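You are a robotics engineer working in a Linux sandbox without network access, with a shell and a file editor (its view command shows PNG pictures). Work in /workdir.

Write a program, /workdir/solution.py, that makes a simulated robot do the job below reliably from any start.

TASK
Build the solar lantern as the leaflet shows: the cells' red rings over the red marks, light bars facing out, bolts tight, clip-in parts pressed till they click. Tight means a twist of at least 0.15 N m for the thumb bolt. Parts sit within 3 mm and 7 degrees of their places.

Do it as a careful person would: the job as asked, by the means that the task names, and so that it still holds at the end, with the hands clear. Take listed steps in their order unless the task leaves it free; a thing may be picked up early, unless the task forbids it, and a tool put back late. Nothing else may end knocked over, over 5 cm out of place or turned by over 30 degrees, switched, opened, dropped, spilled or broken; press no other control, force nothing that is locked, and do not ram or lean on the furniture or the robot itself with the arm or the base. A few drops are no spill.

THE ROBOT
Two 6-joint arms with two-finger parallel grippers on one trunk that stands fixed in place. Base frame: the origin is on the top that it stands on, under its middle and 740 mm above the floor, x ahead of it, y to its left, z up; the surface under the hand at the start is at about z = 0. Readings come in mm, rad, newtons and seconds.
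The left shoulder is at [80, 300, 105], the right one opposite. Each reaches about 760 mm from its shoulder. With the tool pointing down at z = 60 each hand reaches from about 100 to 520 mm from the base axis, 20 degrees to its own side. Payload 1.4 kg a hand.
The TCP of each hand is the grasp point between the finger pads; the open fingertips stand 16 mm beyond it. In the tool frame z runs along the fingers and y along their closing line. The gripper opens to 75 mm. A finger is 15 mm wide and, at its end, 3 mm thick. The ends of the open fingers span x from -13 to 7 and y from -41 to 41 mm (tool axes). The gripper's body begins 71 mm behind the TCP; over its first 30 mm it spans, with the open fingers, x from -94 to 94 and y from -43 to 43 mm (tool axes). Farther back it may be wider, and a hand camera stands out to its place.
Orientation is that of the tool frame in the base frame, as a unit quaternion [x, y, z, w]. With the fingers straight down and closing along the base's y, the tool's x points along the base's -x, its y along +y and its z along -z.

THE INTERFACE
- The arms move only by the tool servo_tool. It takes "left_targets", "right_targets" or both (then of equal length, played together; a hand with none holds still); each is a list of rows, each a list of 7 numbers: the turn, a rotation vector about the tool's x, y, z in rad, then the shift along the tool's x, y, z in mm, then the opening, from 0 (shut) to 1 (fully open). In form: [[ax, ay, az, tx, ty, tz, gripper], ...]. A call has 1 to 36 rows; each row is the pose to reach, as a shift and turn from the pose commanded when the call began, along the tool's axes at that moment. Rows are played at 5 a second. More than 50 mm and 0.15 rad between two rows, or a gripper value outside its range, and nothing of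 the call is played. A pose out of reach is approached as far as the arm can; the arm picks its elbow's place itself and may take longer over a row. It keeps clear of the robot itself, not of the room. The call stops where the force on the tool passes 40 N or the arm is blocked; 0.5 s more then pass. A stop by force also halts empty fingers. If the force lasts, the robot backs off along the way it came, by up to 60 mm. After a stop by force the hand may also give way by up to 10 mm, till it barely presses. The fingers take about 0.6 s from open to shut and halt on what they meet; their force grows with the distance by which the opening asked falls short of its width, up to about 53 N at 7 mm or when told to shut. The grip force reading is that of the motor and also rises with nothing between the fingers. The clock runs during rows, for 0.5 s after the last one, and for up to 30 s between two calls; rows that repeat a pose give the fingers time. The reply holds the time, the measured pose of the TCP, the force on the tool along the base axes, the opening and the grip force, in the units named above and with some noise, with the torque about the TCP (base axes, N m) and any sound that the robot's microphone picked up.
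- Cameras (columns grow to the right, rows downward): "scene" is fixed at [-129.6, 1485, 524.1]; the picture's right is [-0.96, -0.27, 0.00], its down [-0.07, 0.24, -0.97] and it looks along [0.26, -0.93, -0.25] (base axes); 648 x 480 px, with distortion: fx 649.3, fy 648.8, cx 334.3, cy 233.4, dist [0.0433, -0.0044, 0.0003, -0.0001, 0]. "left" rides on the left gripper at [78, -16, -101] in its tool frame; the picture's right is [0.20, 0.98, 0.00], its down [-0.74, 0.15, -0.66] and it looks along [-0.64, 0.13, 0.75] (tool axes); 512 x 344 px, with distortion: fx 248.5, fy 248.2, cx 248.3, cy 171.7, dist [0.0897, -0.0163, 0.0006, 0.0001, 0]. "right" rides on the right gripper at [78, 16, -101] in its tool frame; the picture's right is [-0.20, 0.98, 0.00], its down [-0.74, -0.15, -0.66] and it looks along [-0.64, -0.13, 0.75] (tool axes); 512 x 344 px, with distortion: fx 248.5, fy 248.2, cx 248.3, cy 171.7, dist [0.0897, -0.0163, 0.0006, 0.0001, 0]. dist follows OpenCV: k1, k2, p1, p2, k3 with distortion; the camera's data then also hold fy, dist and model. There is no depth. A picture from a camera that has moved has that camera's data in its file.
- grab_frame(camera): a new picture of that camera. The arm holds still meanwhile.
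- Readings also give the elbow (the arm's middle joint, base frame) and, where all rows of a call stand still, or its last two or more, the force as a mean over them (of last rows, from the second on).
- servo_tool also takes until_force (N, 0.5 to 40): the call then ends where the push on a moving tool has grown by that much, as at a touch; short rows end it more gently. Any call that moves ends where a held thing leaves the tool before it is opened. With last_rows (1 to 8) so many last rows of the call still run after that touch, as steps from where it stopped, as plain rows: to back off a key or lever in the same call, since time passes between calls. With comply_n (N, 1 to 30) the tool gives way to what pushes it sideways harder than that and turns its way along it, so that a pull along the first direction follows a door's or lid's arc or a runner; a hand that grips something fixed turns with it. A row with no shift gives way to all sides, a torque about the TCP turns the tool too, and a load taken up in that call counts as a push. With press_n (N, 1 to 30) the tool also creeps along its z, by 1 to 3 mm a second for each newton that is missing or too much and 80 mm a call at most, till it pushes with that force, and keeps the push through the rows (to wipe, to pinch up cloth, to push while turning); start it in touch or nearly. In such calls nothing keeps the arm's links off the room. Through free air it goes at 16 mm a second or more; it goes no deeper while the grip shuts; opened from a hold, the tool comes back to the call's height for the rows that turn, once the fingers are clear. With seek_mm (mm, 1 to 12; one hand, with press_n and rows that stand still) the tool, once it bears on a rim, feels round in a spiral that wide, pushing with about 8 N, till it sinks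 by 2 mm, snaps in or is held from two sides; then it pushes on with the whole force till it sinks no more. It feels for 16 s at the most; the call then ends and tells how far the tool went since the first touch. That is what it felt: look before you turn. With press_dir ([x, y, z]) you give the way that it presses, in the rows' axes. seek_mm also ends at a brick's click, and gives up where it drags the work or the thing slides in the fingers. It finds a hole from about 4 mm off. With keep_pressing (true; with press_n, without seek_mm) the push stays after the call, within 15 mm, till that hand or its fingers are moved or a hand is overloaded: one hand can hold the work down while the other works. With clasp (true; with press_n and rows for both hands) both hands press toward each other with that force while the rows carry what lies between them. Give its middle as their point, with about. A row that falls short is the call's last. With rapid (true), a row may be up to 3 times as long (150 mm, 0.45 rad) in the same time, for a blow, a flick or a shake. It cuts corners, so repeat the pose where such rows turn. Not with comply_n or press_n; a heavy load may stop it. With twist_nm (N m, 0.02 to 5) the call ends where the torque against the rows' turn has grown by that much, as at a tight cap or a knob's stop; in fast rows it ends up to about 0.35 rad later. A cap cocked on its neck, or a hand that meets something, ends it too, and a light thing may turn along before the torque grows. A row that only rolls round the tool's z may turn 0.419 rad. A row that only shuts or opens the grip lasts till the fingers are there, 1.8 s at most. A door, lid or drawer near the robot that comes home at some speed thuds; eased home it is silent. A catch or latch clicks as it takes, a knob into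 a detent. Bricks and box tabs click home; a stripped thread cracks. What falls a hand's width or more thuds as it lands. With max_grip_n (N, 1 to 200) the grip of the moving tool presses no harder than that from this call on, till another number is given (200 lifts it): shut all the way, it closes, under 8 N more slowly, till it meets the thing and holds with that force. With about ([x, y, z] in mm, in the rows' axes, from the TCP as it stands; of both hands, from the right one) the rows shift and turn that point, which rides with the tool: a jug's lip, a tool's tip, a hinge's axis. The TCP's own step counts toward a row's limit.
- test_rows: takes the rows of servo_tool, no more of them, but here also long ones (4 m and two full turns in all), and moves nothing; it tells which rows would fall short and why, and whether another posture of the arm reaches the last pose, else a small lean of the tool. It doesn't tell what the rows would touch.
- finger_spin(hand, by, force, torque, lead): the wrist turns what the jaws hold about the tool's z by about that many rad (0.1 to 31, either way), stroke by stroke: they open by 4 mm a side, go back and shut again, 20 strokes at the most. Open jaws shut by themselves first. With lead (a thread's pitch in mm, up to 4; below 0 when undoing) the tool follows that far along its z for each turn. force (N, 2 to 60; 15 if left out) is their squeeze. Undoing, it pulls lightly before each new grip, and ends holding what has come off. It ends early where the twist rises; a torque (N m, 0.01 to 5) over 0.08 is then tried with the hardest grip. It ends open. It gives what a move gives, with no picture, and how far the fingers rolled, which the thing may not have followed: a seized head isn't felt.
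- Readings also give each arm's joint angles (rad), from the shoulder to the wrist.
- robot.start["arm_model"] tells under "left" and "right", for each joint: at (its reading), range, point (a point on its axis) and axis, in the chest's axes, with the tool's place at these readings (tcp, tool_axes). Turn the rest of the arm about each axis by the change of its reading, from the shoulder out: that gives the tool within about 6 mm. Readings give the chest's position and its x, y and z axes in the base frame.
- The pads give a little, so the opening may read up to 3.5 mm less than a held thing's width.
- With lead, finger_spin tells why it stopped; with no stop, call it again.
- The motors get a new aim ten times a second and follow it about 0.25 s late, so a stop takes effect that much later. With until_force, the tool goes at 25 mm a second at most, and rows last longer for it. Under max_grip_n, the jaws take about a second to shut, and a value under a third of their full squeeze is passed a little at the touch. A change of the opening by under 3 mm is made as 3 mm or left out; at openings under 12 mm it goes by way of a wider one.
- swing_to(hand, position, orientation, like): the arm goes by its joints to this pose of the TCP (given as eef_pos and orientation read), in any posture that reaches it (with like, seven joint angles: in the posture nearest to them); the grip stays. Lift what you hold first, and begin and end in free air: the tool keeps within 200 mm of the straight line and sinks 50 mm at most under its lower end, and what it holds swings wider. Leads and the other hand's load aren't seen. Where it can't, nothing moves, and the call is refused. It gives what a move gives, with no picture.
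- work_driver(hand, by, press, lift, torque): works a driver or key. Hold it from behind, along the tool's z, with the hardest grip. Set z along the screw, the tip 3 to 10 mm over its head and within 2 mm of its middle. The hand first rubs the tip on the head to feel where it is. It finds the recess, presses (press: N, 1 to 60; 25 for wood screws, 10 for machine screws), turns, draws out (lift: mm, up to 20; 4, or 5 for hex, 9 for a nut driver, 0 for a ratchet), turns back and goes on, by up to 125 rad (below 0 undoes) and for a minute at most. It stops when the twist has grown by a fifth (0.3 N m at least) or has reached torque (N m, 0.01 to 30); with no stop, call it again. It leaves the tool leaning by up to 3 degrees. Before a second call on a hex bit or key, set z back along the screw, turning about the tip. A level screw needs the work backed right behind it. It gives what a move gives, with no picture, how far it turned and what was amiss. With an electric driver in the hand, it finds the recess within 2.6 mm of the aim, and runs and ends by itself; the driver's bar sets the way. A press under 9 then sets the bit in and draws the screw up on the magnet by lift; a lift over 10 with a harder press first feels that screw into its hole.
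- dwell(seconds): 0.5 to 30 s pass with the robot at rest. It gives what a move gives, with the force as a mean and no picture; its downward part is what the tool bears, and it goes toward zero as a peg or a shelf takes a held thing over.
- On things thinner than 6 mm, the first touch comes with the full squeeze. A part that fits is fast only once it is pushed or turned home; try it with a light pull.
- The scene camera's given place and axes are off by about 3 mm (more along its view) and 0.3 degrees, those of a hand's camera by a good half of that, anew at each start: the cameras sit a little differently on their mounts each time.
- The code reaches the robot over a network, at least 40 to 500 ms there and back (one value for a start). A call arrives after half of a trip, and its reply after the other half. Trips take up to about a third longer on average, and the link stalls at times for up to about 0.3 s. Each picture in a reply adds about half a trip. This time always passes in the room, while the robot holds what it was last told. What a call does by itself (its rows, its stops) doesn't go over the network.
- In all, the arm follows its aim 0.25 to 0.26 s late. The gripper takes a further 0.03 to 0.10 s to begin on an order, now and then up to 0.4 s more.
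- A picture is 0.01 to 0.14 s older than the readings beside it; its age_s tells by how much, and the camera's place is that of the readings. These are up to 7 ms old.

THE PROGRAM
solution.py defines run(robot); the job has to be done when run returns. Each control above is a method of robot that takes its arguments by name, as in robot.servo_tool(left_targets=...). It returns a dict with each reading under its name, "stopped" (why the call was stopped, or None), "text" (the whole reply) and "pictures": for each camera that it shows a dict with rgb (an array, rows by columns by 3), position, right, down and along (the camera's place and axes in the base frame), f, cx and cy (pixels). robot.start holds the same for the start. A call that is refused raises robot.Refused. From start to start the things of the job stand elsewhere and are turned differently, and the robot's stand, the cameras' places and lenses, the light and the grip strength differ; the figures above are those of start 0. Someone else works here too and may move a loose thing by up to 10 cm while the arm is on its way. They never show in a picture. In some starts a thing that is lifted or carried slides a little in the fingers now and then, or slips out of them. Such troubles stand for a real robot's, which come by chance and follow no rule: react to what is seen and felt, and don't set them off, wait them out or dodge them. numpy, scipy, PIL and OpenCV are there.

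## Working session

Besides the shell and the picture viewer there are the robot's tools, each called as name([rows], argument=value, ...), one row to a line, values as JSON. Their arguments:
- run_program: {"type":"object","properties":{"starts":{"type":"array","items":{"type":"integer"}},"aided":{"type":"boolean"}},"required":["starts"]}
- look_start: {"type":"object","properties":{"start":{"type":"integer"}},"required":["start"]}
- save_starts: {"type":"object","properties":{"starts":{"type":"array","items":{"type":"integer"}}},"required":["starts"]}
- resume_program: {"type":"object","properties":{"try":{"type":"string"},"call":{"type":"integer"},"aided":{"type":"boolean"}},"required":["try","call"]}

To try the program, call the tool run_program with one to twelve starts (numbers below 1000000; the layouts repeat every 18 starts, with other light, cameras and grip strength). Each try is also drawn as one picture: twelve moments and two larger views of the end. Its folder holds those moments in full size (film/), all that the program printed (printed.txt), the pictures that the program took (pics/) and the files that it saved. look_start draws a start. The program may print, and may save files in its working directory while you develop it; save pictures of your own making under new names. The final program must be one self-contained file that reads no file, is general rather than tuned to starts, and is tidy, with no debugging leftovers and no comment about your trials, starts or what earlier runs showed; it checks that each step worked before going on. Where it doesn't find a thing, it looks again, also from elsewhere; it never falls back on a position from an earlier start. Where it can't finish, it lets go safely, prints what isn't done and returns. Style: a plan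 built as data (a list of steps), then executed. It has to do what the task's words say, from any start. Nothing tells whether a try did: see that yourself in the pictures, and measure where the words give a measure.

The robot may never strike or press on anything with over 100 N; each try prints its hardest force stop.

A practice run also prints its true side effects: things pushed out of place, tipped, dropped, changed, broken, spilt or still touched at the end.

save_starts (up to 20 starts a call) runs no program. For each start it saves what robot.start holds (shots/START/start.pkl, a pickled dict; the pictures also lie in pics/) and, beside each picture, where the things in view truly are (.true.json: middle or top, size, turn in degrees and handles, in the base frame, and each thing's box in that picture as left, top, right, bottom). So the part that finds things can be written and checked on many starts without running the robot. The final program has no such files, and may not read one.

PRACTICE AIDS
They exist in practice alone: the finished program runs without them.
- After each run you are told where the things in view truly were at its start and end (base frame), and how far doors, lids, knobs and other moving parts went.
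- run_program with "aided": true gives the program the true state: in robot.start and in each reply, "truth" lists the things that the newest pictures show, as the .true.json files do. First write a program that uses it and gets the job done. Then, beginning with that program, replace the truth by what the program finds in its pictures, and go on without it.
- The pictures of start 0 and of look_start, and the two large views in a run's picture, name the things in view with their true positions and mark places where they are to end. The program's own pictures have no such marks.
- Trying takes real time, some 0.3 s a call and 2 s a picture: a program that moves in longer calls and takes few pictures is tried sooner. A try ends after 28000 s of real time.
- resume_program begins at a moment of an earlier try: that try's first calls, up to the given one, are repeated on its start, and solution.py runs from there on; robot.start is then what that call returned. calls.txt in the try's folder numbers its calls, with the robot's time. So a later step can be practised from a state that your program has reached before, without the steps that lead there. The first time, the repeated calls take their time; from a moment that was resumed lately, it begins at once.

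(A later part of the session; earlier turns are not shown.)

```bash
cd /workdir; cat src/30_vision.py; sed -n 1,40p runs/035_start45/dbg.txt | cut -c1-200
```

```text
# ---------------------------------------------------------------- pictures and edges

TAP = 0.5
TAPS = np.arange(-4, 4.01, TAP)
BLUR = 0.8
PALETTE = {name: COLOURS[name] for name in ('table', 'black', 'green', 'grey', 'red', 'purple', 'blue', 'yellow', 'navy')}
PALETTE['glass'] = (88, 112, 108)


def tint(rgb):
    """Colours in a space in which shade counts for little."""
    logs = np.log(rgb + 32.0)
    return np.stack([logs[..., 0] - logs[..., 1], logs[..., 2] - logs[..., 1], 0.33 * logs[..., 1]], -1)


class Lens:
    def __init__(self, data):
        self.size = np.array(np.shape(data['rgb'])[1::-1])
        self.focal = np.array([data['f'], data.get('fy', data['f'])])
        self.centre = np.array([data['cx'], data['cy']])
        self.dist = np.array(data.get('dist', np.zeros(5)), float)

    def project(self, points):
        """Pixels of points that are given in the camera's frame."""
        x, y = np.moveaxis(points[..., :2] / np.maximum(points[..., 2:], 1.0), -1, 0)
        k1, k2, p1, p2, _ = self.dist
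        square = np.minimum(x * x + y * y, 2.5)
        gain = 1 + square * (k1 + k2 * square)
        bent = (x * gain + 2 * p1 * x * y + p2 * (square + 2 * x * x),
                y * gain + 2 * p2 * x * y + p1 * (square + 2 * y * y))
        return np.stack(bent, -1) * self.focal + self.centre

    def rays(self, pixels):
        matrix = np.diag(np.r_[self.focal, 1.0])
        matrix[:2, 2] = self.centre
        flat = cv2.undistortPoints(np.asarray(pixels, float).reshape(-1, 1, 2), matrix, self.dist)[:, 0]
        return unit(np.c_[flat, np.ones(len(flat))])

    def shows(self, pixels, margin=0):
        return ((pixels > margin) & (pixels < self.size - 1 - margin)).all(-1)

    def at(self, image, pixels):
        spots = np.clip(np.rint(pixels).astype(int), 0, self.size - 1)
        return image[spots[..., 1], spots[..., 0]]

    def silhouette(self, shape, seen, grown=0):
        """A mask that covers each solid of a shape."""
        mask = np.zeros(self.size[::-1], np.uint8)
        for solid in shape.solids:
            corners = apply(seen, solid.corners())
            points = np.linspace(corners[:, None], corners[None], 5).reshape(-1, 3)
            points = points[points[:, 2] > 0.4 * norm(points)]
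            if len(points):
                cv2.fillConvexPoly(mask, cv2.convexHull(np.rint(self.project(points)).astype(np.int32)), 1)
        return cv2.dilate(mask, np.ones((2 * grown + 1,) * 2)) > 0


class Picture(Lens):
    def __init__(self, data):
        super().__init__(data)
        self.rgb = np.asarray(data['rgb'], np.float32)
        self.hidden = np.zeros(self.rgb.shape[:2], bool)

    def tints(self):
        return tint(cv2.GaussianBlur(self.rgb, (0, 0), 0.7))

    def paints(self):
        """For each pixel, the number of the nearest colour of the palette."""
        return np.argmin([norm(self.tints - tint(np.array(colour))) for colour in PALETTE.values()], 0).astype(np.uint8)

    def painted(self, name):
        return self.paints == list(PALETTE).index(name)

    @functools.lru_cache(9)
    def soft(self, blur):
        return cv2.GaussianBlur(self.rgb, (0, 0), blur)

    @functools.lru_cache(9)
    def slope(self, blur):
        """Colour gradients along x and y, scaled so that any clear edge has a length near 1."""
        soft = self.soft(blur)
        both = np.dstack([cv2.Sobel(soft, -1, 1, 0, scale=1 / 8), cv2.Sobel(soft, -1, 0, 1, scale=1 / 8)])
        power = (both ** 2).sum(2)
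        level = np.sqrt(cv2.GaussianBlur(power, (0, 0), 1.5 * blur) + power)
        return both * (~self.hidden / (0.7 * level + 6.0 / blur))[..., None]


def lookup(image, pixels, way=cv2.INTER_LINEAR):
    return cv2.remap(image, pixels.astype(np.float32), None, way, borderMode=cv2.BORDER_REPLICATE)


class Outline:
    """The edges of the first thing of a scene as a camera should see them, with the colours on their two sides.

    A thing that stands off the bench can have anything behind it, so those colours are taken from the picture."""

    def __init__(self, picture, camera, scene, spacing=2.5):
        shape, place = scene[0]
        self.picture, self.camera, self.scene = picture, camera, scene
        seen = inv(camera) @ place
        eye = inv(seen)[:3, 3]
        pitch = spacing * norm(eye - shape.middle) / picture.focal[0]
        marks = [piece.edge_marks(eye, pitch) for piece in shape.pieces]
        self.points = np.vstack([piece.points_at(m) for piece, m in zip(shape.pieces, marks)])
        tangents = np.vstack([m[:, 5:8] @ piece.frame[:3, :3].T for piece, m in zip(shape.pieces, marks)])
        self.edge = np.concatenate([100 * k + m[:, 8] for k, m in enumerate(marks)]).astype(int)
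        ahead = apply(seen, self.points)
        self.range = norm(ahead)
        self.pixels = picture.project(ahead)
        along = picture.project(ahead + 0.1 * tangents @ seen[:3, :3].T) - self.pixels
        self.normals = unit(along)[:, ::-1] * (1, -1)
        stretch = norm(along) * 10 * self.range / picture.focal[0]
        curve = np.concatenate([piece.radius * m[:, 7] for piece, m in zip(shape.pieces, marks)])
        self.slack = self.range / 110 + np.sqrt(0.6 * curve * self.range / picture.focal[0]) / np.maximum(stretch, 0.25)
        self.keep(picture.shows(self.pixels, 4) & (ahead[:, 2] > 20) & (stretch > 0.25))
        depth, colour, owner = self.across(np.array([-0.2, 0.2]))
        self.contrast = colour[:, 1] - colour[:, 0]
        self.outward = np.diff((owner != 0) * 1)[:, 0] * (apply(place, self.points)[:, 2] > 45)
        self.inner = np.where(self.outward[:, None] > 0, colour[:, 0], colour[:, 1])
        gap = np.where(owner == 0, np.abs(depth - self.range[:, None]), np.inf).min(1)
        telling = norm(self.contrast) > np.where(owner.max(1) > 0, 45, 14)
        telling |= (self.outward != 0) & (owner.min(1) < 0)
        self.keep((gap < self.slack) & (depth.min(1) > self.range - self.slack) & telling)

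    def keep(self, rows):
        for name in ('points', 'edge', 'slack', 'range', 'pixels', 'normals', 'contrast', 'outward', 'inner', 'kernel', 'zero'):
            if hasattr(self, name):
                setattr(self, name, getattr(self, name)[rows])

    def __len__(self):
        return len(self.points)

    def across(self, offsets):
        pixels = self.pixels[:, None] + offsets[:, None] * self.normals[:, None]
        rays = self.picture.rays(pixels) @ self.camera[:3, :3].T if len(self) else np.zeros((0, 3))
        depth, colour, owner = trace(self.scene, self.camera[:3, 3], rays)
        size = pixels.shape[:2]
        return depth.reshape(size), colour.reshape(*size, 3), owner.reshape(size)

    def agreement(self, pixels, blur):
        """How well each edge point fits the picture if it lies at pixels (trials x points x 2)."""
        slopes = self.picture.at(self.picture.slope(blur), pixels)
        normals, rows = self.normals.astype(np.float32), self.outward != 0
        slopes = slopes[..., :3] * normals[:, :1] + slopes[..., 3:] * normals[:, 1:]
        fits = np.einsum('tpk,pk->tp', slopes, unit(self.contrast).astype(np.float32))
        if rows.any():
            way = self.outward[rows, None]
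            behind = self.picture.at(self.picture.soft(blur), pixels[:, rows] + (1 + 1.5 * blur) * way * normals[rows])
            fits[:, rows] = np.einsum('tpk,tpk->tp', slopes[:, rows], way * unit(behind - self.inner[rows]))
        return fits * self.picture.shows(pixels)

    def prepare(self):
        """Draws the expected colour profile across each edge point; its slope is the filter that finds it."""
        offsets = np.arange(-4.125, 4.2, TAP / 2)
        _, colour, owner = self.across(offsets)
        behind = self.picture.at(self.picture.soft(1.0), self.pixels + 3.5 * self.outward[:, None] * self.normals)
        colour = np.where(((owner != 0) & (self.outward[:, None] * offsets > 0))[..., None], behind[:, None], colour)
        self.contrast = np.where(self.outward[:, None], self.outward[:, None] * (behind - self.inner), self.contrast)
        colour = (colour[:, ::2] + colour[:, 1::2]) / 2
        slope = gaussian_filter1d(colour, BLUR / TAP, axis=1, order=1, mode='nearest')
        self.kernel = (slope * np.exp(-0.5 * (TAPS / 1.2) ** 2)[:, None])[:, 4:-4]
        own = self.respond(slope)
        best = own[:, 1:-1].argmax(1) + 1
        self.zero = peak_at(own, best) * TAP - 2
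        self.kernel = self.kernel / np.maximum(own.max(1), 1e-6)[:, None, None]
        self.keep((np.abs(self.zero) < 0.7) & (np.sqrt(np.maximum(own.max(1), 0)) > 4))
        return self

    def respond(self, slope):
        windows = np.lib.stride_tricks.sliding_window_view(slope, self.kernel.shape[1], axis=1)
        return np.einsum('psck,pkc->ps', windows, self.kernel)

    def measure(self, pixels, reach):
        """Offset along the normal of the edge nearest to each pixel, and its strength (1: as expected)."""
        offsets = np.arange(-reach - 3, reach + 3.01, TAP)
        line = pixels[:, None] + offsets[:, None] * self.normals[:, None]
        along = (self.normals[:, ::-1] * (1, -1))[:, None]
        profile = sum(lookup(self.picture.rgb, line + k * along, cv2.INTER_CUBIC) for k in (-0.9, 0, 0.9)) / 3
        response = self.respond(np.gradient(profile, axis=1))
        places = offsets[4:-4]
        inner = response[:, 1:-1]
        crest = (inner >= response[:, :-2]) & (inner >= response[:, 2:]) & (inner > 0)
        merit = crest * np.minimum(inner, 1.0) * np.exp(-0.5 * (places[1:-1] / (0.7 * reach)) ** 2)
        best = merit.argmax(1) + 1
        strength = response[np.arange(len(best)), best] * (merit.max(1) > 0)
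        return places[0] + peak_at(response, best) * TAP - self.zero, strength

    def jacobian(self, seen):
        """Pixels of the points, and their motion along the normals for a twist of the thing in its own frame."""
        ahead = apply(seen, self.points)
        pixels = self.picture.project(ahead)
        moved = self.picture.project(ahead[:, None] + 0.01 * seen[:3, :3].T) - pixels[:, None]
        pull = np.einsum('pak,pk->pa', moved, self.normals) * 100
        return pixels, np.c_[pull, np.cross(self.points, pull)]

    def weights(self, strength):
        """Points of one edge share their bias, so a long edge counts for less than its number of points."""
        _, group, count = np.unique(self.edge, return_inverse=True, return_counts=True)
        noise = 0.12 + 9.0 / np.maximum(norm(self.contrast) * np.minimum(strength, 1.5), 1.0)
        bias = 0.015 + (0.13 * self.picture.focal[0] / self.range) ** 2
        return (strength > 0.2) / (noise ** 2 + bias * count[group])


def peak_at(curves, index):
    rows = np.arange(len(curves))
    before, at, after = (curves[rows, index + k] for k in (-1, 0, 1))
    return index + np.clip(0.5 * (before - after) / np.minimum(before - 2 * at + after, -1e-9), -1, 1)


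def rough_fit(outline, seen, doubt, dice):
    """Draws poses from the doubt about a thing and narrows them down to the one whose edges agree best."""
    root = np.linalg.cholesky(doubt + 1e-10 * np.eye(6))
    rows = np.linspace(0, len(outline) - 1, min(len(outline), 110)).astype(int)
    outline.keep(rows)

    def pixels_for(draws):
        twists = draws @ root.T
        points = outline.points @ Rotation.from_rotvec(twists[:, 3:]).as_matrix().transpose(0, 2, 1)
        return outline.picture.project(apply(seen, points + twists[:, None, :3]))

    sway = np.sqrt(((pixels_for(np.eye(6)) - outline.pixels) ** 2).sum(2).mean(1).sum())
    kept, scatter, count = np.zeros((1, 6)), 1.3, int(np.clip(12 * sway ** 2, 200, 1200))
    while True:
        blur = 4.0 if sway * scatter > 12 else 2.0 if sway * scatter > 3 else 1.0
        draws = np.vstack([kept, kept[np.arange(count) % len(kept)] + scatter * dice.normal(size=(count, 6))])
        merit = outline.agreement(pixels_for(draws), blur).mean(1) - 0.004 * (draws ** 2).sum(1)
        kept, scatter, count = draws[np.argsort(-merit)[:10]], scatter * 0.4, 250
        if sway * scatter < 0.6:
            return root @ kept[0], merit.max()


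Fit = namedtuple('Fit', 'place information edges count')


def fine_fit(picture, camera, scene, start, doubt):
    """Moves the first thing of a scene until its edges lie on the picture's. The doubt is about its place there."""
    shape, expected = scene[0]
    scene, place = list(scene), start
    prior = np.linalg.inv(doubt + 1e-10 * np.eye(6))
    for reach in (3, 2):
        scene[0] = shape, place
        outline = Outline(picture, camera, scene)
        if len(outline) < 8 or len(outline.prepare()) < 8:
            return None
        offsets, strength = outline.measure(outline.pixels, reach)
        targets = outline.pixels + offsets[:, None] * outline.normals
        for step in range(5):
            pixels, jacobian = outline.jacobian(inv(camera) @ place)
            misses = ((targets - pixels) * outline.normals).sum(1)
            weights = outline.weights(strength) / (1 + (misses / max(0.55, reach / (step + 1.5))) ** 2) ** 2
            information = (jacobian.T * weights) @ jacobian
            pull = jacobian.T @ (weights * misses) + prior @ twist_of(inv(place) @ expected)
            place = place @ step_of(np.linalg.solve(information + prior, pull))
    pixels, jacobian = outline.jacobian(inv(camera) @ place)
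    misses = ((targets - pixels) * outline.normals).sum(1)
    found = (np.abs(misses) < 0.9) & (strength > 0.25)
    return Fit(place, information, found.mean(), len(outline))


def expected_colours(picture, camera, scene, pixels):
    """The colours that a scene gives the pixels, with a camera's blur, and who owns each pixel."""
    spots = pixels[:, None] + np.array([(0, 0), (1.4, 0), (-0.7, 1.2), (-0.7, -1.2)])
    _, colours, owners = trace(scene, camera[:3, 3], picture.rays(spots) @ camera[:3, :3].T)
    return colours.reshape(-1, 4, 3).mean(1), owners[::4]


def pixels_around(picture, shape, seen, most=500):
    rows, columns = np.nonzero(picture.silhouette(shape, seen, 3))
    return np.c_[columns, rows][::max(1, len(rows) // most)]


def likeness(picture, camera, scene, shades=(1,)):
    """The share of the pixels on and round the first thing of a scene that have its colours, in the best of some shades."""
    shape, place = scene[0]
    pixels = pixels_around(picture, shape, inv(camera) @ place)
    if len(pixels) < 10:
        return 0.0
    colours, owners = expected_colours(picture, camera, scene, pixels)
    good = np.exp(-(norm(tint(np.multiply.outer(shades, colours)) - picture.at(picture.tints, pixels)) / 0.28) ** 2)
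    inside, beside = (good[:, owners == owner].mean(1).max() if owner in owners else 1.0 * (owner < 0) for owner in (0, -1))
    return inside * (0.5 + 0.5 * beside) if len(shades) == 1 else inside
34 find deck True true [416.0, 613.0, 20.0] yaw -82.0 tilt 0 (belief [422.8 613.5 19.8] -81) on foot [76.9 -311.7  20. ] 
34 find foot True true [365.0, 296.0, 10.0] yaw 157.0 tilt 0 (belief [374. 301.5 10.3] 157) 
34 find roof True true [558.0, 497.0, 8.0] yaw -70.0 tilt 0 (belief [564.5 503.3  8. ] 110) on foot [-99.1 -260.4  8. ] 
34 find tray True no truth 
34 find pillar rack True no truth 
34 find bar rack True no truth 
34 find handle False  
34 find disc True true [222.0, 124.0, 9.0] yaw 48.0 tilt 0 (belief [229.1 125.9  8.5] -0) on foot [64.4 214.2  9. ] 
34 find globe True true [136.0, 41.0, 37.0] yaw 23.0 tilt 0 (belief [142.3 42.9 37. ] 2) on foot [111.2 324.2 37. ] 
34 find core True true [173.0, 419.0, 19.0] yaw -19.0 tilt 0 (belief [178.2 419.7 19. ] 70) on foot [224.8 -38.2 19. ] 
34 find stopper True no truth 
34 find knob True true [401.0, 441.0, 8.0] yaw 94.0 tilt 0 (belief [406.5 442.5  7.5] 9) on foot [23.5 -147.5  8. ] 
34 lead foot 0.00 False [[14.40 -11.10] [14.40 11.10]]
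34 STATE before standing the foot t=352 cpu=83 mb=246
34 LOCATE handle None no truth
61 find handle True no truth [0. 1. 0.]
63 find handle True no truth [0. 1. 0.]
63 take foot left c3.8 w56 | lean 0 x0 o74 c1.0 | lean 0 x0 o68 c0.9 true [365.0, 296.0, 10.0] yaw 157.0 tilt 0 (belief [369.4 299.2 10.3] 156)
65 see l foot 0.69 [-2.8 -1.2 0.4 0. -0.1 0.3]
72 see l foot 0.80
72 held w 55.9 true [365.0, 296.0, 22.0] yaw 157.0 tilt 1 (belief [369.6 298.9 23.1] 157)
72 lay down left c3.8 w56 | lean 0 x0 o74 c1.0 | lean 0 x0 o68 c0.9 [262. 228.  20.5]
74 see l foot 0.82
80 see l foot 0.68 [0.  0.5 0.9 -0. -0.1 0.1]
80 STATE before first cell t=622 cpu=176 mb=412
80 take cell left c5.9 w65 | lean 0 x0 o75 c0.9 | lean 0 x1 o75 c1.9 true [287.0, 570.0, 16.0] yaw 90.0 tilt 11 (belief [293.9 573.1 16.3] 90) on foot [284.1 -199.8  16. ]
82 see l tray 0.69 [-1.5 -0.8 -1.2 -0.1 0.1 0.3]; cell 0.69 [-0.1 0.3 0.1 -0.5 1.  1.1]
88 see l cell 0.73
88 held w 63.9 true [287.0, 569.0, 42.0] yaw 90.0 tilt 10 (belief [293.6 572.2 43.1] 91) on foot [283.3 -199.3  42. ]
92 see l foot 0.67 [-1.1 0.7 0.3 -0.1 -0. -0.4]; cell 0.79
91 see r foot 0.66 [0.1 -2.  1.8 -0.8 -1.1 0.2]; cell 0.74
95 see l foot 0.70; cell 0.80
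94 see r foot 0.66; cell 0.75
95 insert doubt 0.57
98 peck [0. 0.] -> [0.4 -0.7 5.3 -0.4 0. -0. ] lowest 7.00
98 release [0.4 -0.7 5.3 -0.4 0. -0. ]
99 # heard: snap
100 push 16 [0.1 0. -5.5]
103 clicked
103 STATE before second cell t=656 cpu=181 mb=412
```

```bash
cd /workdir; cat dev/ds.py; cat src/20_solids.py | sed -n 1,235p
```

```text
exec(open('/workdir/dev/all.py').read())
@functools.cache
def picmap(d):
    calls=[c[0] for c in pickle.load(open(d+'/log.pkl','rb')) if c[1]=='grab_frame']
    files=sorted((f for f in glob.glob(d+'/pics/*.png') if not f.split('/')[-1].startswith('000')),key=lambda f:int(f.split('/')[-1].split('_')[0]))
    return dict(zip(calls[::-1],files[::-1]))
def rawpics(run,a,b): return [(n,cv2.imread(f)[::-1,::-1].copy()) for n,f in sorted(picmap(rundir(run)).items()) if a<=n<=b]
def calls(run,a,b): return [c for c in pickle.load(open(rundir(run)+'/log.pkl','rb')) if a<=c[0]<=b]
class Shot:
    def __init__(s,f):
        s.name=f.split('/')[-3][:3]+':'+f.split('/')[-1][:-4]; d=s.d=pickle.load(open(f,'rb')); fo,c,di=d['lens']
        rgb=np.load(f[:-3]+'npz')['rgb'] if 'pic' not in d else cv2.imread(picmap(f.rsplit('/',2)[0])[d['pic']])[...,::-1]
        s.picture=Picture(dict(rgb=rgb,f=fo[0],fy=fo[1],cx=c[0],cy=c[1],dist=di)); s.cam=d['cam']
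        for shape,place in hand_shapes(d['hand'],d['width']): s.picture.hidden|=s.picture.silhouette(shape,inv(s.cam)@place,2)
        s.k=next((i for i,t in enumerate(d['things']) if np.allclose(t[1],d['last']) and t[2]),None); s.kind=d['things'][s.k][0] if s.k is not None else None
    def scene(s,k=None,place=None):
        k=s.k if k is None else k; T=s.d['things']; sh=lambda kind:foot_shape([(14.4,-11.1),(14.4,11.1)]) if kind=='foot' else SHAPES[kind]
        return [(sh(T[k][0]),T[k][1] if place is None else place)]+[(sh(t[0]),t[1]) for i,t in enumerate(T) if i!=k]+hand_shapes(s.d['hand'],s.d['width'])+hand_shapes(*s.d['other'])
    def side(s,size=200,k=None,place=None,tag=''):
        sc=s.scene(k,place); pic=s.picture; P=pic.project(apply(inv(s.cam)@sc[0][1],sc[0][0].skin)); c=(P.min(0)+P.max(0))/2; h=(P.max(0)-P.min(0)).max()/2+8
        g=np.linspace(h,-h,size); px=np.stack(np.meshgrid(g,g),-1)+c
        real=lookup(pic.rgb,px,cv2.INTER_CUBIC); col=trace(sc,s.cam[:3,3],pic.rays(px)@s.cam[:3,:3].T)[1].reshape(size,size,3)
        im=np.clip(np.vstack([real,col])[...,::-1],0,255).astype(np.uint8).copy(); cv2.putText(im,s.name[4:]+tag,(2,12),0,0.45,(0,255,255),1); return im
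def shots(run,a=0,b=9999,kinds=None,tags=None):
    out=[]
    for f in sorted(glob.glob(rundir(run)+'/ov/*.pkl')):
        n=f.split('/')[-1][:-4]
        if a<=int(n[:4])<=b and (not tags or n.split('_')[2] in tags):
            d=pickle.load(open(f,'rb'))
            if kinds and not any(t[0] in kinds and t[2] and np.allclose(t[1],d['last']) for t in d['things']): continue
            s=Shot(f)
            if s.kind and s.picture.shows(s.picture.project(apply(inv(s.cam)@d['last'],SHAPES[s.kind].middle))): out.append(s)
    return out
if sys.argv[0].endswith("ds.py") and len(sys.argv)>3:
    S=shots(sys.argv[1],int(sys.argv[2]),int(sys.argv[3]),sys.argv[4].split(',') if len(sys.argv)>4 else None)
    sheet([s.side(int(sys.argv[6]) if len(sys.argv)>6 else 230) for s in S],int(sys.argv[5]) if len(sys.argv)>5 else 7)
def refit(s,doubt,k=None,place=None,dice=np.random.default_rng(0)):
    sc=s.scene(k,place); t=Stub(); t.shape=sc[0][0]; t.pose=lambda:sc[0][1]
    o=Outline(s.picture,s.cam,sc,3.0)
    if len(o)<10: return None,0,0
    tw,m=rough_fit(o,inv(s.cam)@sc[0][1],doubt+Eyes.slack(t,s.cam,1.5),dice)
    f=fine_fit(s.picture,s.cam,sc,sc[0][1]@step_of(tw),9*doubt+Eyes.slack(t,s.cam,8))
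    if f is None: return None,0,0
    sc[0]=sc[0][0],f.place
    return f,likeness(s.picture,s.cam,sc,(1,.7,.45)),m
def edges(s,place=None,k=None,size=400,pad=12,box=None):
    sc=s.scene(k,place); o=Outline(s.picture,s.cam,sc,3.0); P=o.pixels if box is None else s.picture.project(apply(inv(s.cam)@sc[0][1],box))
    c=(P.min(0)+P.max(0))/2; h=(P.max(0)-P.min(0)).max()/2+pad; z=size/(2*h); M=np.array([[-z,0,size/2+z*c[0]],[0,-z,size/2+z*c[1]]])
    im=cv2.warpAffine((255*(s.picture.rgb[...,::-1]/255)**(1/1.4)).astype(np.uint8),M,(size,size),flags=cv2.INTER_CUBIC)
    for p in o.pixels@M[:,:2].T+M[:,2]: cv2.circle(im,tuple(int(v) for v in np.rint(p*16)),12,(255,0,255),-1,cv2.LINE_AA,4)
    cv2.putText(im,s.name,(2,12),0,0.45,(0,255,255),1); return im
def views_at(run,n,a,z):
    "the Builder of state n and the views of calls a..z"
    b=state(run,n); pm=picmap(rundir(run)); V=[]
    for c,name,kw,r in calls(run,n+1,z):
        if name=='grab_frame':
            for x in b.arms: x.settle()
            if c>=a:
                d=json.load(open(pm[c][:-3]+'json')); d['rgb']=cv2.imread(pm[c])[...,::-1].copy(); V.append(View(b.arms[kw['camera']=='right'],d))
        elif 'text' in r:
            for x in b.arms:
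                if x.side+'_joint angles' in r: x.take_reading(r)
    return b,V
# ---------------------------------------------------------------- solids

COLOURS = {
    'table': (40, 98, 93), 'finger': (58, 58, 58), 'black': (62, 58, 58), 'dark': (18, 18, 18),
    'green': (65, 165, 85), 'white': (225, 225, 225), 'brass': (190, 160, 85), 'red': (215, 65, 68),
    'purple': (165, 105, 210), 'blue': (45, 105, 200), 'steel': (185, 187, 182), 'yellow': (230, 203, 58),
    'grey': (170, 170, 170), 'tray': (215, 215, 215), 'navy': (62, 58, 92), 'copper': (215, 120, 60),
    'amber': (215, 165, 50), 'glass': (160, 168, 163), 'alloy': (195, 195, 188), 'shank': (150, 165, 160),
}
SHINY = {'steel': (0.36, 0.6, 0.58), 'glass': (0.57, 0.69, 0.69), 'alloy': (0.37, 0.46, 0.46),
         'yellow': (0.72, 0.68, 0.45), 'shank': (0.56, 0.65, 0.64)}


class Prism:
    """A box with rounded upright edges; with the full radius it is a cylinder. Holes are prisms too."""

    def __init__(self, paint, length, width, z0, z1, radius=0.0, x=0.0, y=0.0, frame=None, holes=(), light=1.0):
        self.half = np.array([length / 2, width / 2, (z1 - z0) / 2])
        self.radius = radius
        self.frame = (np.eye(4) if frame is None else frame) @ shift(x, y, (z0 + z1) / 2)
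        self.back = inv(self.frame)
        self.holes = list(holes)
        self.rims = np.array([-1, 1]) * self.half[2]
        for hole in self.holes:
            own = hole.back @ self.frame
            if own[2, 2] > 0.99:
                hole.rims = np.clip(hole.rims, *(own[2, 3] + self.rims))
        self.colour = np.array(COLOURS[paint]) * light
        self.side_light = np.array(SHINY.get(paint, (0.56, 0.58, 0.58)))

    def span(self, origin, rays):
        """Where each ray enters and leaves."""
        o, d = apply(self.back, origin), rays @ self.back[:3, :3].T
        d = np.where(np.abs(d) < 1e-9, 1e-9, d)

        def slab(axis, half):
            middle, reach = -o[axis] / d[:, axis], half / np.abs(d[:, axis])
            return middle - reach, middle + reach

        def box(hx, hy):
            (a, b), (c, e) = slab(0, hx), slab(1, hy)
            near, far = np.maximum(a, c), np.minimum(b, e)
            return np.where(near < far, near, np.inf), np.where(near < far, far, -np.inf)

        def disc(cx, cy):
            a = d[:, 0] ** 2 + d[:, 1] ** 2
            middle = -((o[0] - cx) * d[:, 0] + (o[1] - cy) * d[:, 1]) / a
            square = middle ** 2 - ((o[0] - cx) ** 2 + (o[1] - cy) ** 2 - self.radius ** 2) / a
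            reach = np.where(square > 0, np.sqrt(np.abs(square)), -np.inf)
            return middle - reach, middle + reach

        (hx, hy, hz), r = self.half, self.radius
        if r == 0:
            pieces = [box(hx, hy)]
        elif max(hx, hy) - r < 1e-6:
            pieces = [disc(0, 0)]
        else:
            pieces = [box(hx, hy - r), box(hx - r, hy)]
            pieces += [disc(a * (hx - r), b * (hy - r)) for a in (-1, 1) for b in (-1, 1)]
        near, far = slab(2, hz)
        return (np.maximum(near, np.min([p[0] for p in pieces], 0)),
                np.minimum(far, np.max([p[1] for p in pieces], 0)))

    def distance(self, points):
        over = np.abs(apply(self.back, points)) - self.half + (self.radius, self.radius, 0)
        flat = norm(np.maximum(over[:, :2], 0)) + np.minimum(over[:, :2].max(1), 0) - self.radius
        both = np.c_[flat, over[:, 2]]
        return norm(np.maximum(both, 0)) + np.minimum(both.max(1), 0)

    def normal(self, points):
        local = apply(self.back, points)
        over = np.abs(local) - self.half + (self.radius, self.radius, 0)
        side = np.maximum(over[:, :2], 0) if self.radius else over[:, :2] >= over[:, 1::-1]
        out = np.c_[unit(side * 1.0), np.zeros(len(local))]
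        out[over[:, 2] > -1e-4] = EZ
        return (out * np.sign(local)) @ self.frame[:3, :3].T

    def edge_marks(self, eye, pitch):
        """Points on the rims and upright outlines: corner shares (3), rounding normal (2), tangent (3), edge."""
        (hx, hy, _), r, hz = self.half, self.radius, np.ptp(self.rims) / 2
        eye = apply(self.back, eye)
        lines = []

        def spread(length):
            count = max(1, int(length / pitch))
            return (np.arange(count) + 0.5) / count * 2 - 1

        def add(*columns):
            lines.append(np.column_stack(np.broadcast_arrays(*columns, len(lines))))

        for end in (-1, 1):
            for side in (-1, 1):
                if hx - r > 0.5:
                    add(spread(2 * (hx - r)) * (1 - 0.5 / hx), side, end, 0, side, 1, 0, 0)
                if hy - r > 0.5:
                    add(side, spread(2 * (hy - r)) * (1 - 0.5 / hy), end, side, 0, 0, 1, 0)
        for a, b in itertools.product((-1, 1), repeat=2):
            if r == 0:
                add(a, b, spread(2 * hz), 0, 0, 0, 0, 1)
                continue
            angle = (spread(r * np.pi / 2) + 1) * np.pi / 4
            nx, ny = a * np.cos(angle), b * np.sin(angle)
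            for end in (-1, 1):
                add(a, b, end, nx, ny, -ny, nx, 0)
            toward = eye[:2] - (a * (hx - r), b * (hy - r))
            for way in (-1, 1):
                angle = np.arctan2(toward[1], toward[0]) + way * np.arccos(min(1.0, r / max(norm(toward), 1e-6)))
                if np.cos(angle) * a >= 0 and np.sin(angle) * b >= 0:
                    add(a, b, spread(2 * hz), np.cos(angle), np.sin(angle), 0, 0, 1)
        return np.vstack(lines)

    def points_at(self, marks):
        local = marks[:, :3] * (self.half - (self.radius, self.radius, 0))
        local[:, :2] += marks[:, 3:5] * self.radius
        local[:, 2] = np.interp(marks[:, 2], (-1, 1), self.rims)
        return apply(self.frame, local)

    def moved(self, place):
        twin = copy.copy(self)
        twin.frame = place @ self.frame
        twin.back = inv(twin.frame)
        twin.holes = [hole.moved(place) for hole in self.holes]
        return twin

    def corners(self):
        signs = np.array(list(itertools.product((-1, 1), repeat=3)))
        return apply(self.frame, signs * self.half)


def rod(paint, diameter, z0, z1, **more):
    return Prism(paint, diameter, diameter, z0, z1, diameter / 2, **more)


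class Hull:
    """A convex solid through given points; it only hides what lies behind it."""

    holes = ()

    def __init__(self, paint, points):
        self.points = np.array(points, float)
        self.planes = np.unique(np.round(ConvexHull(self.points).equations, 6), axis=0)
        self.colour = np.array(COLOURS[paint], float)
        self.side_light = np.full(3, 0.8)

    def span(self, origin, rays):
        slope = rays @ self.planes[:, :3].T
        cross = -(self.planes[:, :3] @ origin + self.planes[:, 3]) / np.where(np.abs(slope) < 1e-9, 1e-9, slope)
        return np.where(slope < 0, cross, -np.inf).max(1), np.where(slope >= 0, cross, np.inf).min(1)

    def distance(self, points):
        return (points @ self.planes[:, :3].T + self.planes[:, 3]).max(1)

    def normal(self, points):
        return self.planes[(points @ self.planes[:, :3].T + self.planes[:, 3]).argmax(1), :3]

    def corners(self):
        return self.points


class Shape:
    """A rigid union of solids. With a bevel, the thing reaches that much beyond them."""

    def __init__(self, *solids, bevel=0.0):
        self.solids, self.bevel = solids, bevel
        self.pieces = [piece for solid in solids for piece in (solid, *solid.holes)]
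        corners = np.vstack([solid.corners() for solid in solids])
        self.low, self.high = corners.min(0), corners.max(0)
        self.middle = (self.low + self.high) / 2
        self.box = Prism('dark', *(self.high - self.low)[:2], self.low[2], self.high[2], 0, *self.middle[:2])
        self.reach = norm(self.high - self.middle)

    def cast(self, origin, rays):
        """Depth, piece and normal of the first hit of each ray."""
        depth, piece = np.full(len(rays), np.inf), np.full(len(rays), -1)
        near, far = self.box.span(origin, rays)
        inside = np.flatnonzero((near < far) & (far > 0))
        for solid in self.solids if len(inside) else ():
            near, far = solid.span(origin, rays[inside])
            met = (near < far) & (near > 0) & (near < depth[inside])
            if not met.any():
                continue
            rows, near, far = inside[met], near[met], far[met]
            first = self.pieces.index(solid)
            which = np.full(len(rows), first)
            gaps = [hole.span(origin, rays[rows]) for hole in solid.holes]
            for number, (start, end) in 2 * list(enumerate(gaps)):
                through = (start <= near + 1e-3) & (end > near)
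                near, which = np.where(through, end, near), np.where(through, first + 1 + number, which)
            hit = (near < far - 1e-3) & (near < depth[rows])
            depth[rows[hit]], piece[rows[hit]] = near[hit], which[hit]
        normal = np.zeros((len(rays), 3))
        for number in np.unique(piece[piece >= 0]):
            rows = piece == number
            face = self.pieces[number].normal(origin + rays[rows] * depth[rows, None])
            normal[rows] = -face * np.sign((face * rays[rows]).sum(1))[:, None]
        return depth, piece, normal

    def distance(self, points):
        return np.min([np.max([solid.distance(points), *[-hole.distance(points) for hole in solid.holes]], 0)
                       for solid in self.solids], 0)

    def skin(self):
        """Points along the solids' edges, about 6 mm apart."""
        points = np.vstack([solid.points_at(solid.edge_marks(eye, 3.0)) for solid in self.solids
                            for eye in 1000 * np.eye(3)])
        points = points[self.distance(points) < 0.1]
        return points[np.unique(np.rint(points / 6), axis=0, return_index=True)[1]]

    def floor(self, rotation):
        """How far the lowest point lies under the origin when the shape is turned so."""
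        points = np.vstack([solid.points_at(solid.edge_marks(1000 * EZ, 1.0)) for solid in self.solids])
        return self.bevel - (points[self.distance(points) < 0.1] @ rotation[2, :3]).min()


def trace(scene, origin, rays):
    """Depth, colour and owner (-1: the bench) that rays meet in a list of (shape, pose)."""
    depth = np.where(rays[:, 2] < -1e-3, -origin[2] / np.minimum(rays[:, 2], -1e-3), 3000.0)
    colour = np.tile(np.array(COLOURS['table'], float), (len(rays), 1))
    owner = np.full(len(rays), -1)
    for number, (shape, place) in enumerate(scene):
        toward = apply(place, shape.middle) - origin
        rows = np.flatnonzero(toward @ toward - np.maximum(rays @ toward, 0) ** 2 < shape.reach ** 2)
        if not len(rows):
            continue
        found, piece, normal = shape.cast(apply(inv(place), origin), rays[rows] @ place[:3, :3])
        hit = np.isfinite(found) & ((found < depth[rows]) | (owner[rows] < 0))
        rows, piece = rows[hit], piece[hit]
        up = np.clip(normal[hit] @ place[2, :3], -0.4, 1)[:, None]
        base = np.array([p.colour for p in shape.pieces])[piece]
        side = np.array([p.side_light for p in shape.pieces])[piece]
        depth[rows], colour[rows], owner[rows] = found[hit], base * (side + (1 - side) * up), number
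    return depth, colour, owner
```

```bash
cd /workdir; cat dev/dbg.py; cat src/78_sites.py; ls runs | wc -l; du -sh runs; df -h . | tail -1
```

```text
import pickle,os,io,time,zlib,traceback
np.set_printoptions(precision=1,suppress=True,linewidth=200)
DBG={'n':0,'robot':None,'t0':time.time(),'seen':[],'b':None,'mute':0,'truth':{}}
def fmt(x):
    if isinstance(x,np.ndarray): return str(x).replace('  ',' ').replace('[ ','[')
    if isinstance(x,(float,np.floating)): return f'{x:.2f}'
    if isinstance(x,(list,tuple)) and not hasattr(x,'_fields'): return '['+' '.join(map(fmt,x))+']'
    if isinstance(x,Move):
        f=lambda o:f'lean {np.degrees(np.arccos(min(1,-o.tool[2,2]))):.0f} x{o.extra:.0f} o{o.opening:.0f} c{o.cost:.1f}' if o else '-'
        return f'{x.arm.side} c{x.cost:.1f} w{x.width:.0f} | {f(x.pick)} | {f(x.place)}'
    if isinstance(x,Thing): return x.kind
    if isinstance(x,Arm): return x.side
    return str(x)
def twd(m): t=twist_of(m); return np.r_[t[:3],t[3:]/DEG]
def now(): return DBG['robot'].count+DBG['n'] if DBG['robot'] else 0
def dbg(tag,*a):
    flush()
    with open('dbg.txt','a') as f: print(now(),tag,*map(fmt,a),file=f)
def flush():
    seen,DBG['seen']=DBG['seen'],[]; b=DBG['b']
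    for view in dict.fromkeys(s[0] for s in seen):
        own=[s for s in seen if s[0] is view]; things=[s[1] for s in own]; os.makedirs('ov',exist_ok=True)
        pickle.dump(dict(arm=view.arm.side,cam=own[-1][4],width=view.width,hand=own[-1][5],other=view.other_hand_state,pic=view.call,
            things=[(t.kind,p,t in things,None) for t,p in own[-1][6]],doubts=[(s[1].kind,s[7],s[8]) for s in own],
            lens=(view.picture.focal,view.picture.centre,view.picture.dist),last=own[-1][9]),open(f'ov/{view.call:04d}_{view.arm.side[0]}_{now()-view.call}.pkl','wb'))
        with open('dbg.txt','a') as f: print(view.call,'see',view.arm.side[0],'; '.join(f"{s[1].kind} {fmt(s[2])}"+(f" {fmt(s[3])}" if s[3] is not None and (norm(s[3][:3])>0.9 or norm(s[3][3:])>1.5) else '') for s in own),file=f)
class Rec:
    "logs every call"
    def __init__(s,robot): s.r=robot; s.start=robot.start; s.Refused=robot.Refused; s.log=[]; s.count=0; DBG['robot']=s; s.note(robot.start)
    def note(s,r):
        if r.get('truth'): DBG['truth']=r['truth']
    def __getattr__(s,name):
        if name.startswith('__'): raise AttributeError(name)
        f=getattr(s.r,name)
        def g(**kw):
            flush(); s.count+=1
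            try: r=f(**kw)
            except s.Refused as e: s.log.append((now(),name,kw,{'refused':str(e)})); dbg('REFUSED',name,e); raise
            s.log.append((now(),name,kw,{k:v for k,v in r.items() if k!='pictures'})); s.note(r)
            x=[l for l in r['text'].split('\n') if l and not l.startswith(('time','left_','right_','chest','stops so far')) and 'joints allow' not in l]
            if x and name!='grab_frame': dbg('#',' | '.join(x)[:300])
            return r
        return g
    def save(s): flush(); pickle.dump(s.log,open('log.pkl','wb'))
class Pk(pickle.Pickler):
    def persistent_id(s,o):
        if isinstance(o,Rec): return ('robot',0)
        if isinstance(o,type) and globals().get(o.__name__) is o and o.__module__==Rec.__module__: return ('g',o.__name__)
        if isinstance(o,Shape):
            for k,v in SHAPES.items():
                if v is o: return ('shape',k)
        if isinstance(o,Looks):
            for k,v in LOOKS.items():
                if v is o: return ('looks',k)
        if isinstance(o,np.ndarray) and o.shape==GRID_SIZE: return ('none',0)
class Upk(pickle.Unpickler):
    def persistent_load(s,p): return DBG['robot'] if p[0]=='robot' else globals()[p[1]] if p[0]=='g' else SHAPES[p[1]] if p[0]=='shape' else LOOKS[p[1]] if p[0]=='looks' else None
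def keep_state(b,tag):
    os.makedirs('st',exist_ok=True); f=io.BytesIO(); Pk(f).dump(b); open(f'st/{now():04d}.pkl','wb').write(zlib.compress(f.getvalue(),1))
    dbg('STATE',tag,f"t={time.time()-DBG['t0']:.0f} cpu={time.process_time():.0f} mb={__import__('resource').getrusage(0).ru_maxrss//1024}")
def load_state(path):
    DBG['n']=int(os.path.basename(path)[:4]); b=DBG['b']=Upk(io.BytesIO(zlib.decompress(open(path,'rb').read()))).load()
    b.foot.shape=foot_shape(b.marks); vars(b).setdefault('setbacks',Counter()); vars(b).setdefault('begun',{}); vars(b).setdefault('sounds',[]); [vars(a).setdefault('sounds',b.sounds) for a in b.arms]
    return b
def wrap_(owner,name,pre=None,post=None,mute=False):
    f=getattr(owner,name); static=isinstance(vars(owner).get(name),staticmethod)
    def g(*a,**k):
        c=pre and pre(*a,**k); DBG['mute']+=mute
        try: r=f(*a,**k)
        finally: DBG['mute']-=mute
        if post: post(c,r,*a,**k)
        return r
    setattr(owner,name,staticmethod(g) if static else g)
def true_of(thing):
    "truth beside belief, relative to the true foot"
    b=DBG['b']; T=DBG['truth']; key={'bolt':'thumb bolt'}.get(thing.kind,thing.kind)
    xs=[x for x in T if key in x['name'].split() or x['name'].endswith(key)]; xs=[x for x in xs if x['name'].endswith('rack')==thing.kind.endswith('rack')]
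    if not xs: return 'no truth'
    x=min(xs,key=lambda x:norm(np.array(x['centre'])-thing.middle())); f=[x for x in T if x['name'].endswith('foot')]
    out=f"true {x['centre']} yaw {x['yaw']} tilt {x.get('tilt')} (belief {fmt(thing.middle())} {yaw_of(thing.pose()):.0f})"
    if f and thing is not b.foot: out+=f" on foot {fmt(apply(inv(shift(*f[0]['centre'][:2])@rot_z(f[0]['yaw'])),x['centre']))}"
    return out
def patch():
    def view_post(c,r,s,arm,data): s.call=now(); s.other_hand_state=arm.other.hand.pose(),arm.other.width
    wrap_(View,'__init__',None,view_post)
    def ob_pre(s,view,thing,*a,**k): cam=view.camera(); return inv(cam)@thing.pose(),s.belief.doubt(thing,view.arm.camera)
    def ob_post(c,r,s,view,thing,*a,**k):
        if r is None or DBG['mute']: return
        cam=view.camera(); mid=shift(*thing.shape.middle)
        DBG['seen'].append((view,thing,r,twd(inv(c[0]@mid)@inv(cam)@thing.pose()@mid),cam,view.arm.hand.pose(),[(t,t.pose()) for t in s.things if t.known or t is thing],c[0],c[1],thing.pose()))
    wrap_(Eyes,'observe',ob_pre,ob_post)
    wrap_(Setback,'__init__',lambda s,*a:dbg('SETBACK',*a)); wrap_(Trouble,'__init__',lambda s,*a:dbg('TROUBLE',*a))
    wrap_(Bench,'find',None,lambda c,r,s,v,t,anyhow:(r or len(v)>5) and dbg('find',t,r,true_of(t) if r else '',t.pose()[2,:3] if r and anyhow else '') ,mute=True)
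    wrap_(Bench,'locate',lambda s,t:dbg('LOCATE',t,t.last_seen,true_of(t)))
    wrap_(Bench,'read_details',None,lambda c,r,s,v,t:t.kind in('deck','cell','bar','foot') and (r or abs(t.lead)<0.1) and dbg('lead',t,t.lead,r,s.marks if t.kind=='foot' else ''))
    wrap_(Bench,'travel',None,lambda c,r,s,arm,*a,**k:r or dbg('NO TRAVEL',arm))
    wrap_(Bench,'view_of',None,lambda c,r,s,arm,*a,**k:r or dbg('no view',arm))
    wrap_(Builder,'attempt',lambda s,name,*a:keep_state(s,'before '+name))
    wrap_(Builder,'relay',lambda s,p,st,direct:dbg('relay',p,direct),lambda c,r,*a,**k:r or dbg('NO RELAY'))
    wrap_(Hands,'hand_over',lambda s,g,t,place=None:dbg('hand over',g,len(t.cost),place is not None),lambda c,r,*a:r or dbg('NO HANDOVER'))
    wrap_(Builder,'shove',None,lambda c,r,s,p:(r or p.kind!='foot') and dbg('shove',p,r))
    wrap_(Builder,'plan_giving',None,lambda c,r,*a:dbg('giving',r))
    wrap_(Builder,'put_aside',lambda s,arm:dbg('put aside',arm,arm.held))
    wrap_(Builder,'lay_down',lambda s,m:dbg('lay down',m,m.place.tool[:3,3]))
    wrap_(Hands,'take',lambda s,p,m:dbg('take',p,m,true_of(p)),lambda c,r,s,p,m:dbg('held',f'w {m.arm.width:.1f}',true_of(p)))
    wrap_(Hands,'push',lambda arm,f,*a:arm.hand.pose(),lambda c,r,arm,f,*a:dbg('push',f,arm.hand.pose()[:3,3]-c[:3,3]))
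    wrap_(Hands,'poke',lambda s,p,f:dbg('poke',f))
    wrap_(Fitting,'learn_height',lambda s,h:s.part.local,lambda c,r,s,h:dbg('felt',twd(inv(c)@s.part.local)))
    wrap_(Fitting,'insert',lambda s:dbg('insert','doubt',s.doubt()))
    wrap_(Fitting,'lower',None,lambda c,r,s,aside,low:dbg('peck',np.array(aside),'->',twd(inv(s.goal())@s.part.pose()),'lowest',float(low)))
    wrap_(Fitting,'release',lambda s:dbg('release',twd(inv(s.goal())@s.part.pose())),lambda c,r,s:s.clicked() and dbg('clicked'))
    wrap_(Fitting,'misfit',None,lambda c,r,s:dbg('misfit',r,'click' if s.clicked() else '',true_of(s.part)))
    wrap_(Screwing,'__init__',None,lambda c,r,s,*a:dbg('screw',s.arm,len(s.tools),f'lean {np.degrees(np.arccos(-s.tools[0][2,2])):.0f}'))
    wrap_(Screwing,'sweep',None,lambda c,r,s:dbg('sweep',r,f'w {s.arm.width:.1f} head {s.head()[2,3]:.1f}',true_of(s.bolt).split('(')[0]))
    wrap_(Screwing,'tighten',None,lambda c,r,s:dbg('tighten',r))
# ---------------------------------------------------------------- choosing places on the bench

REGRASP, HANDOVER = 6.0, 16.0  # what it costs to change the grip on the bench and in the air
SPARE_PLACES = [(x, y) for x in range(180, 461, 56) for y in range(-330, 451, 60)]
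LAYS = {'stopper': [UPRIGHT, rot_y(5), rot_y(9)]}  # how a part is let go on the bench, if not as it usually lies


def lying(shape, way):
    """A shape's pose when it is turned in some way and touches the bench."""
    return shift(z=shape.floor(way)) @ way


def settled(shape, place):
    """The pose that a shape comes to when it is let go on the bench with a small tilt."""
    up = place[2, :3]
    face = np.eye(3)[np.argmax(np.abs(up))] * np.sign(up[np.argmax(np.abs(up))])
    out = place @ pose(turn(unit(np.cross(face, up)) * np.arccos(min(1.0, face @ up))))
    out[2, 3] = shape.floor(out)
    return out


def shoves(thing, dice):
    """Ways of pushing a thing along the bench: where a finger starts, its stroke, and about where the thing ends."""
    shape, place = thing.shape, thing.pose()
    middle = apply(place, shape.middle)
    skin = apply(place, shape.skin) - middle
    ways = [sign * unit(axis * (1, 1, 0)) for axis in place[:3, :3].T if abs(axis[2]) < 0.5 for sign in (1, -1)]
    if not thing.looks.turns and abs(place[2, 2]) > 0.5:
        ways = spin(2, np.arange(0, 360, 20) * DEG)[:, :3, 0]
    for length, share, way, run_up in itertools.product((40, 65, 90), (0.75, -0.75, 0), dice.permutation(ways), (12, 26)):
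        side = np.cross(EZ, way)
        lever, hold = share * (skin @ side).max(), (shape.reach / 2) ** 2
        if 0 < abs(lever) < 30:  # too short to turn the thing for sure
            continue
        step = length / (lever ** 2 + hold)
        start = middle * (1, 1, 0) + lever * side + ((skin @ way).min() - run_up) * way
        yield start, (length + run_up - 6) * way, shift(*middle + step * hold * way) @ spin(2, -step * lever) @ shift(*-middle) @ place


def free_spots(room, shape, rest, places, headings, clear=14):
    """Poses on the bare bench at which a shape has room, and a cost for what stands near them."""
    spots = np.array([shift(x, y) @ rot_z(heading) for x, y in places for heading in headings])
    skin = spread_over(apply(rest, shape.skin), 80)
    skin[:, 2] = 0
    bare = room.clutter.is_bare(carried(spots, np.c_[skin, skin[:, 2]])[..., :3].reshape(-1, 3)).reshape(len(spots), -1)
    gaps = room.gaps(carried(spots, np.c_[skin + 22 * EZ, np.full(len(skin), 8)]), floor=False)
    low = room.gaps(carried(spots, np.c_[skin + 6 * EZ, np.zeros(len(skin))]), floor=False)
    rows = (low > clear) & (gaps > clear - 8) & (bare.mean(1) > 0.3)
    funnel = [(*apply(rest, shape.middle)[:2], z, radius) for z, radius in ((45, 70), (100, 100), (160, 130))]
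    crowding = sum(np.maximum(10 - room.gaps(carried(spots[rows], [ball]), floor=False), 0) for ball in funnel)
    return spots[rows], crowding / 25 + (FAR - low[rows]) / 4


def table_grasps(arm, kind, grasps, rest):
    """The grasps' costs with the part lying free on the bench."""
    tools = rest @ some_twins(kind) @ grasps.tool[:, None]
    gaps = Room(None, []).gaps(carried(tools, hand_balls(arm.sign, grasps.width[:, None] + 10)))
    return gap_costs(gaps, 0.8).min(1)
123
5.9G	runs
/dev/vda        252G   10G   72G  13% /
```

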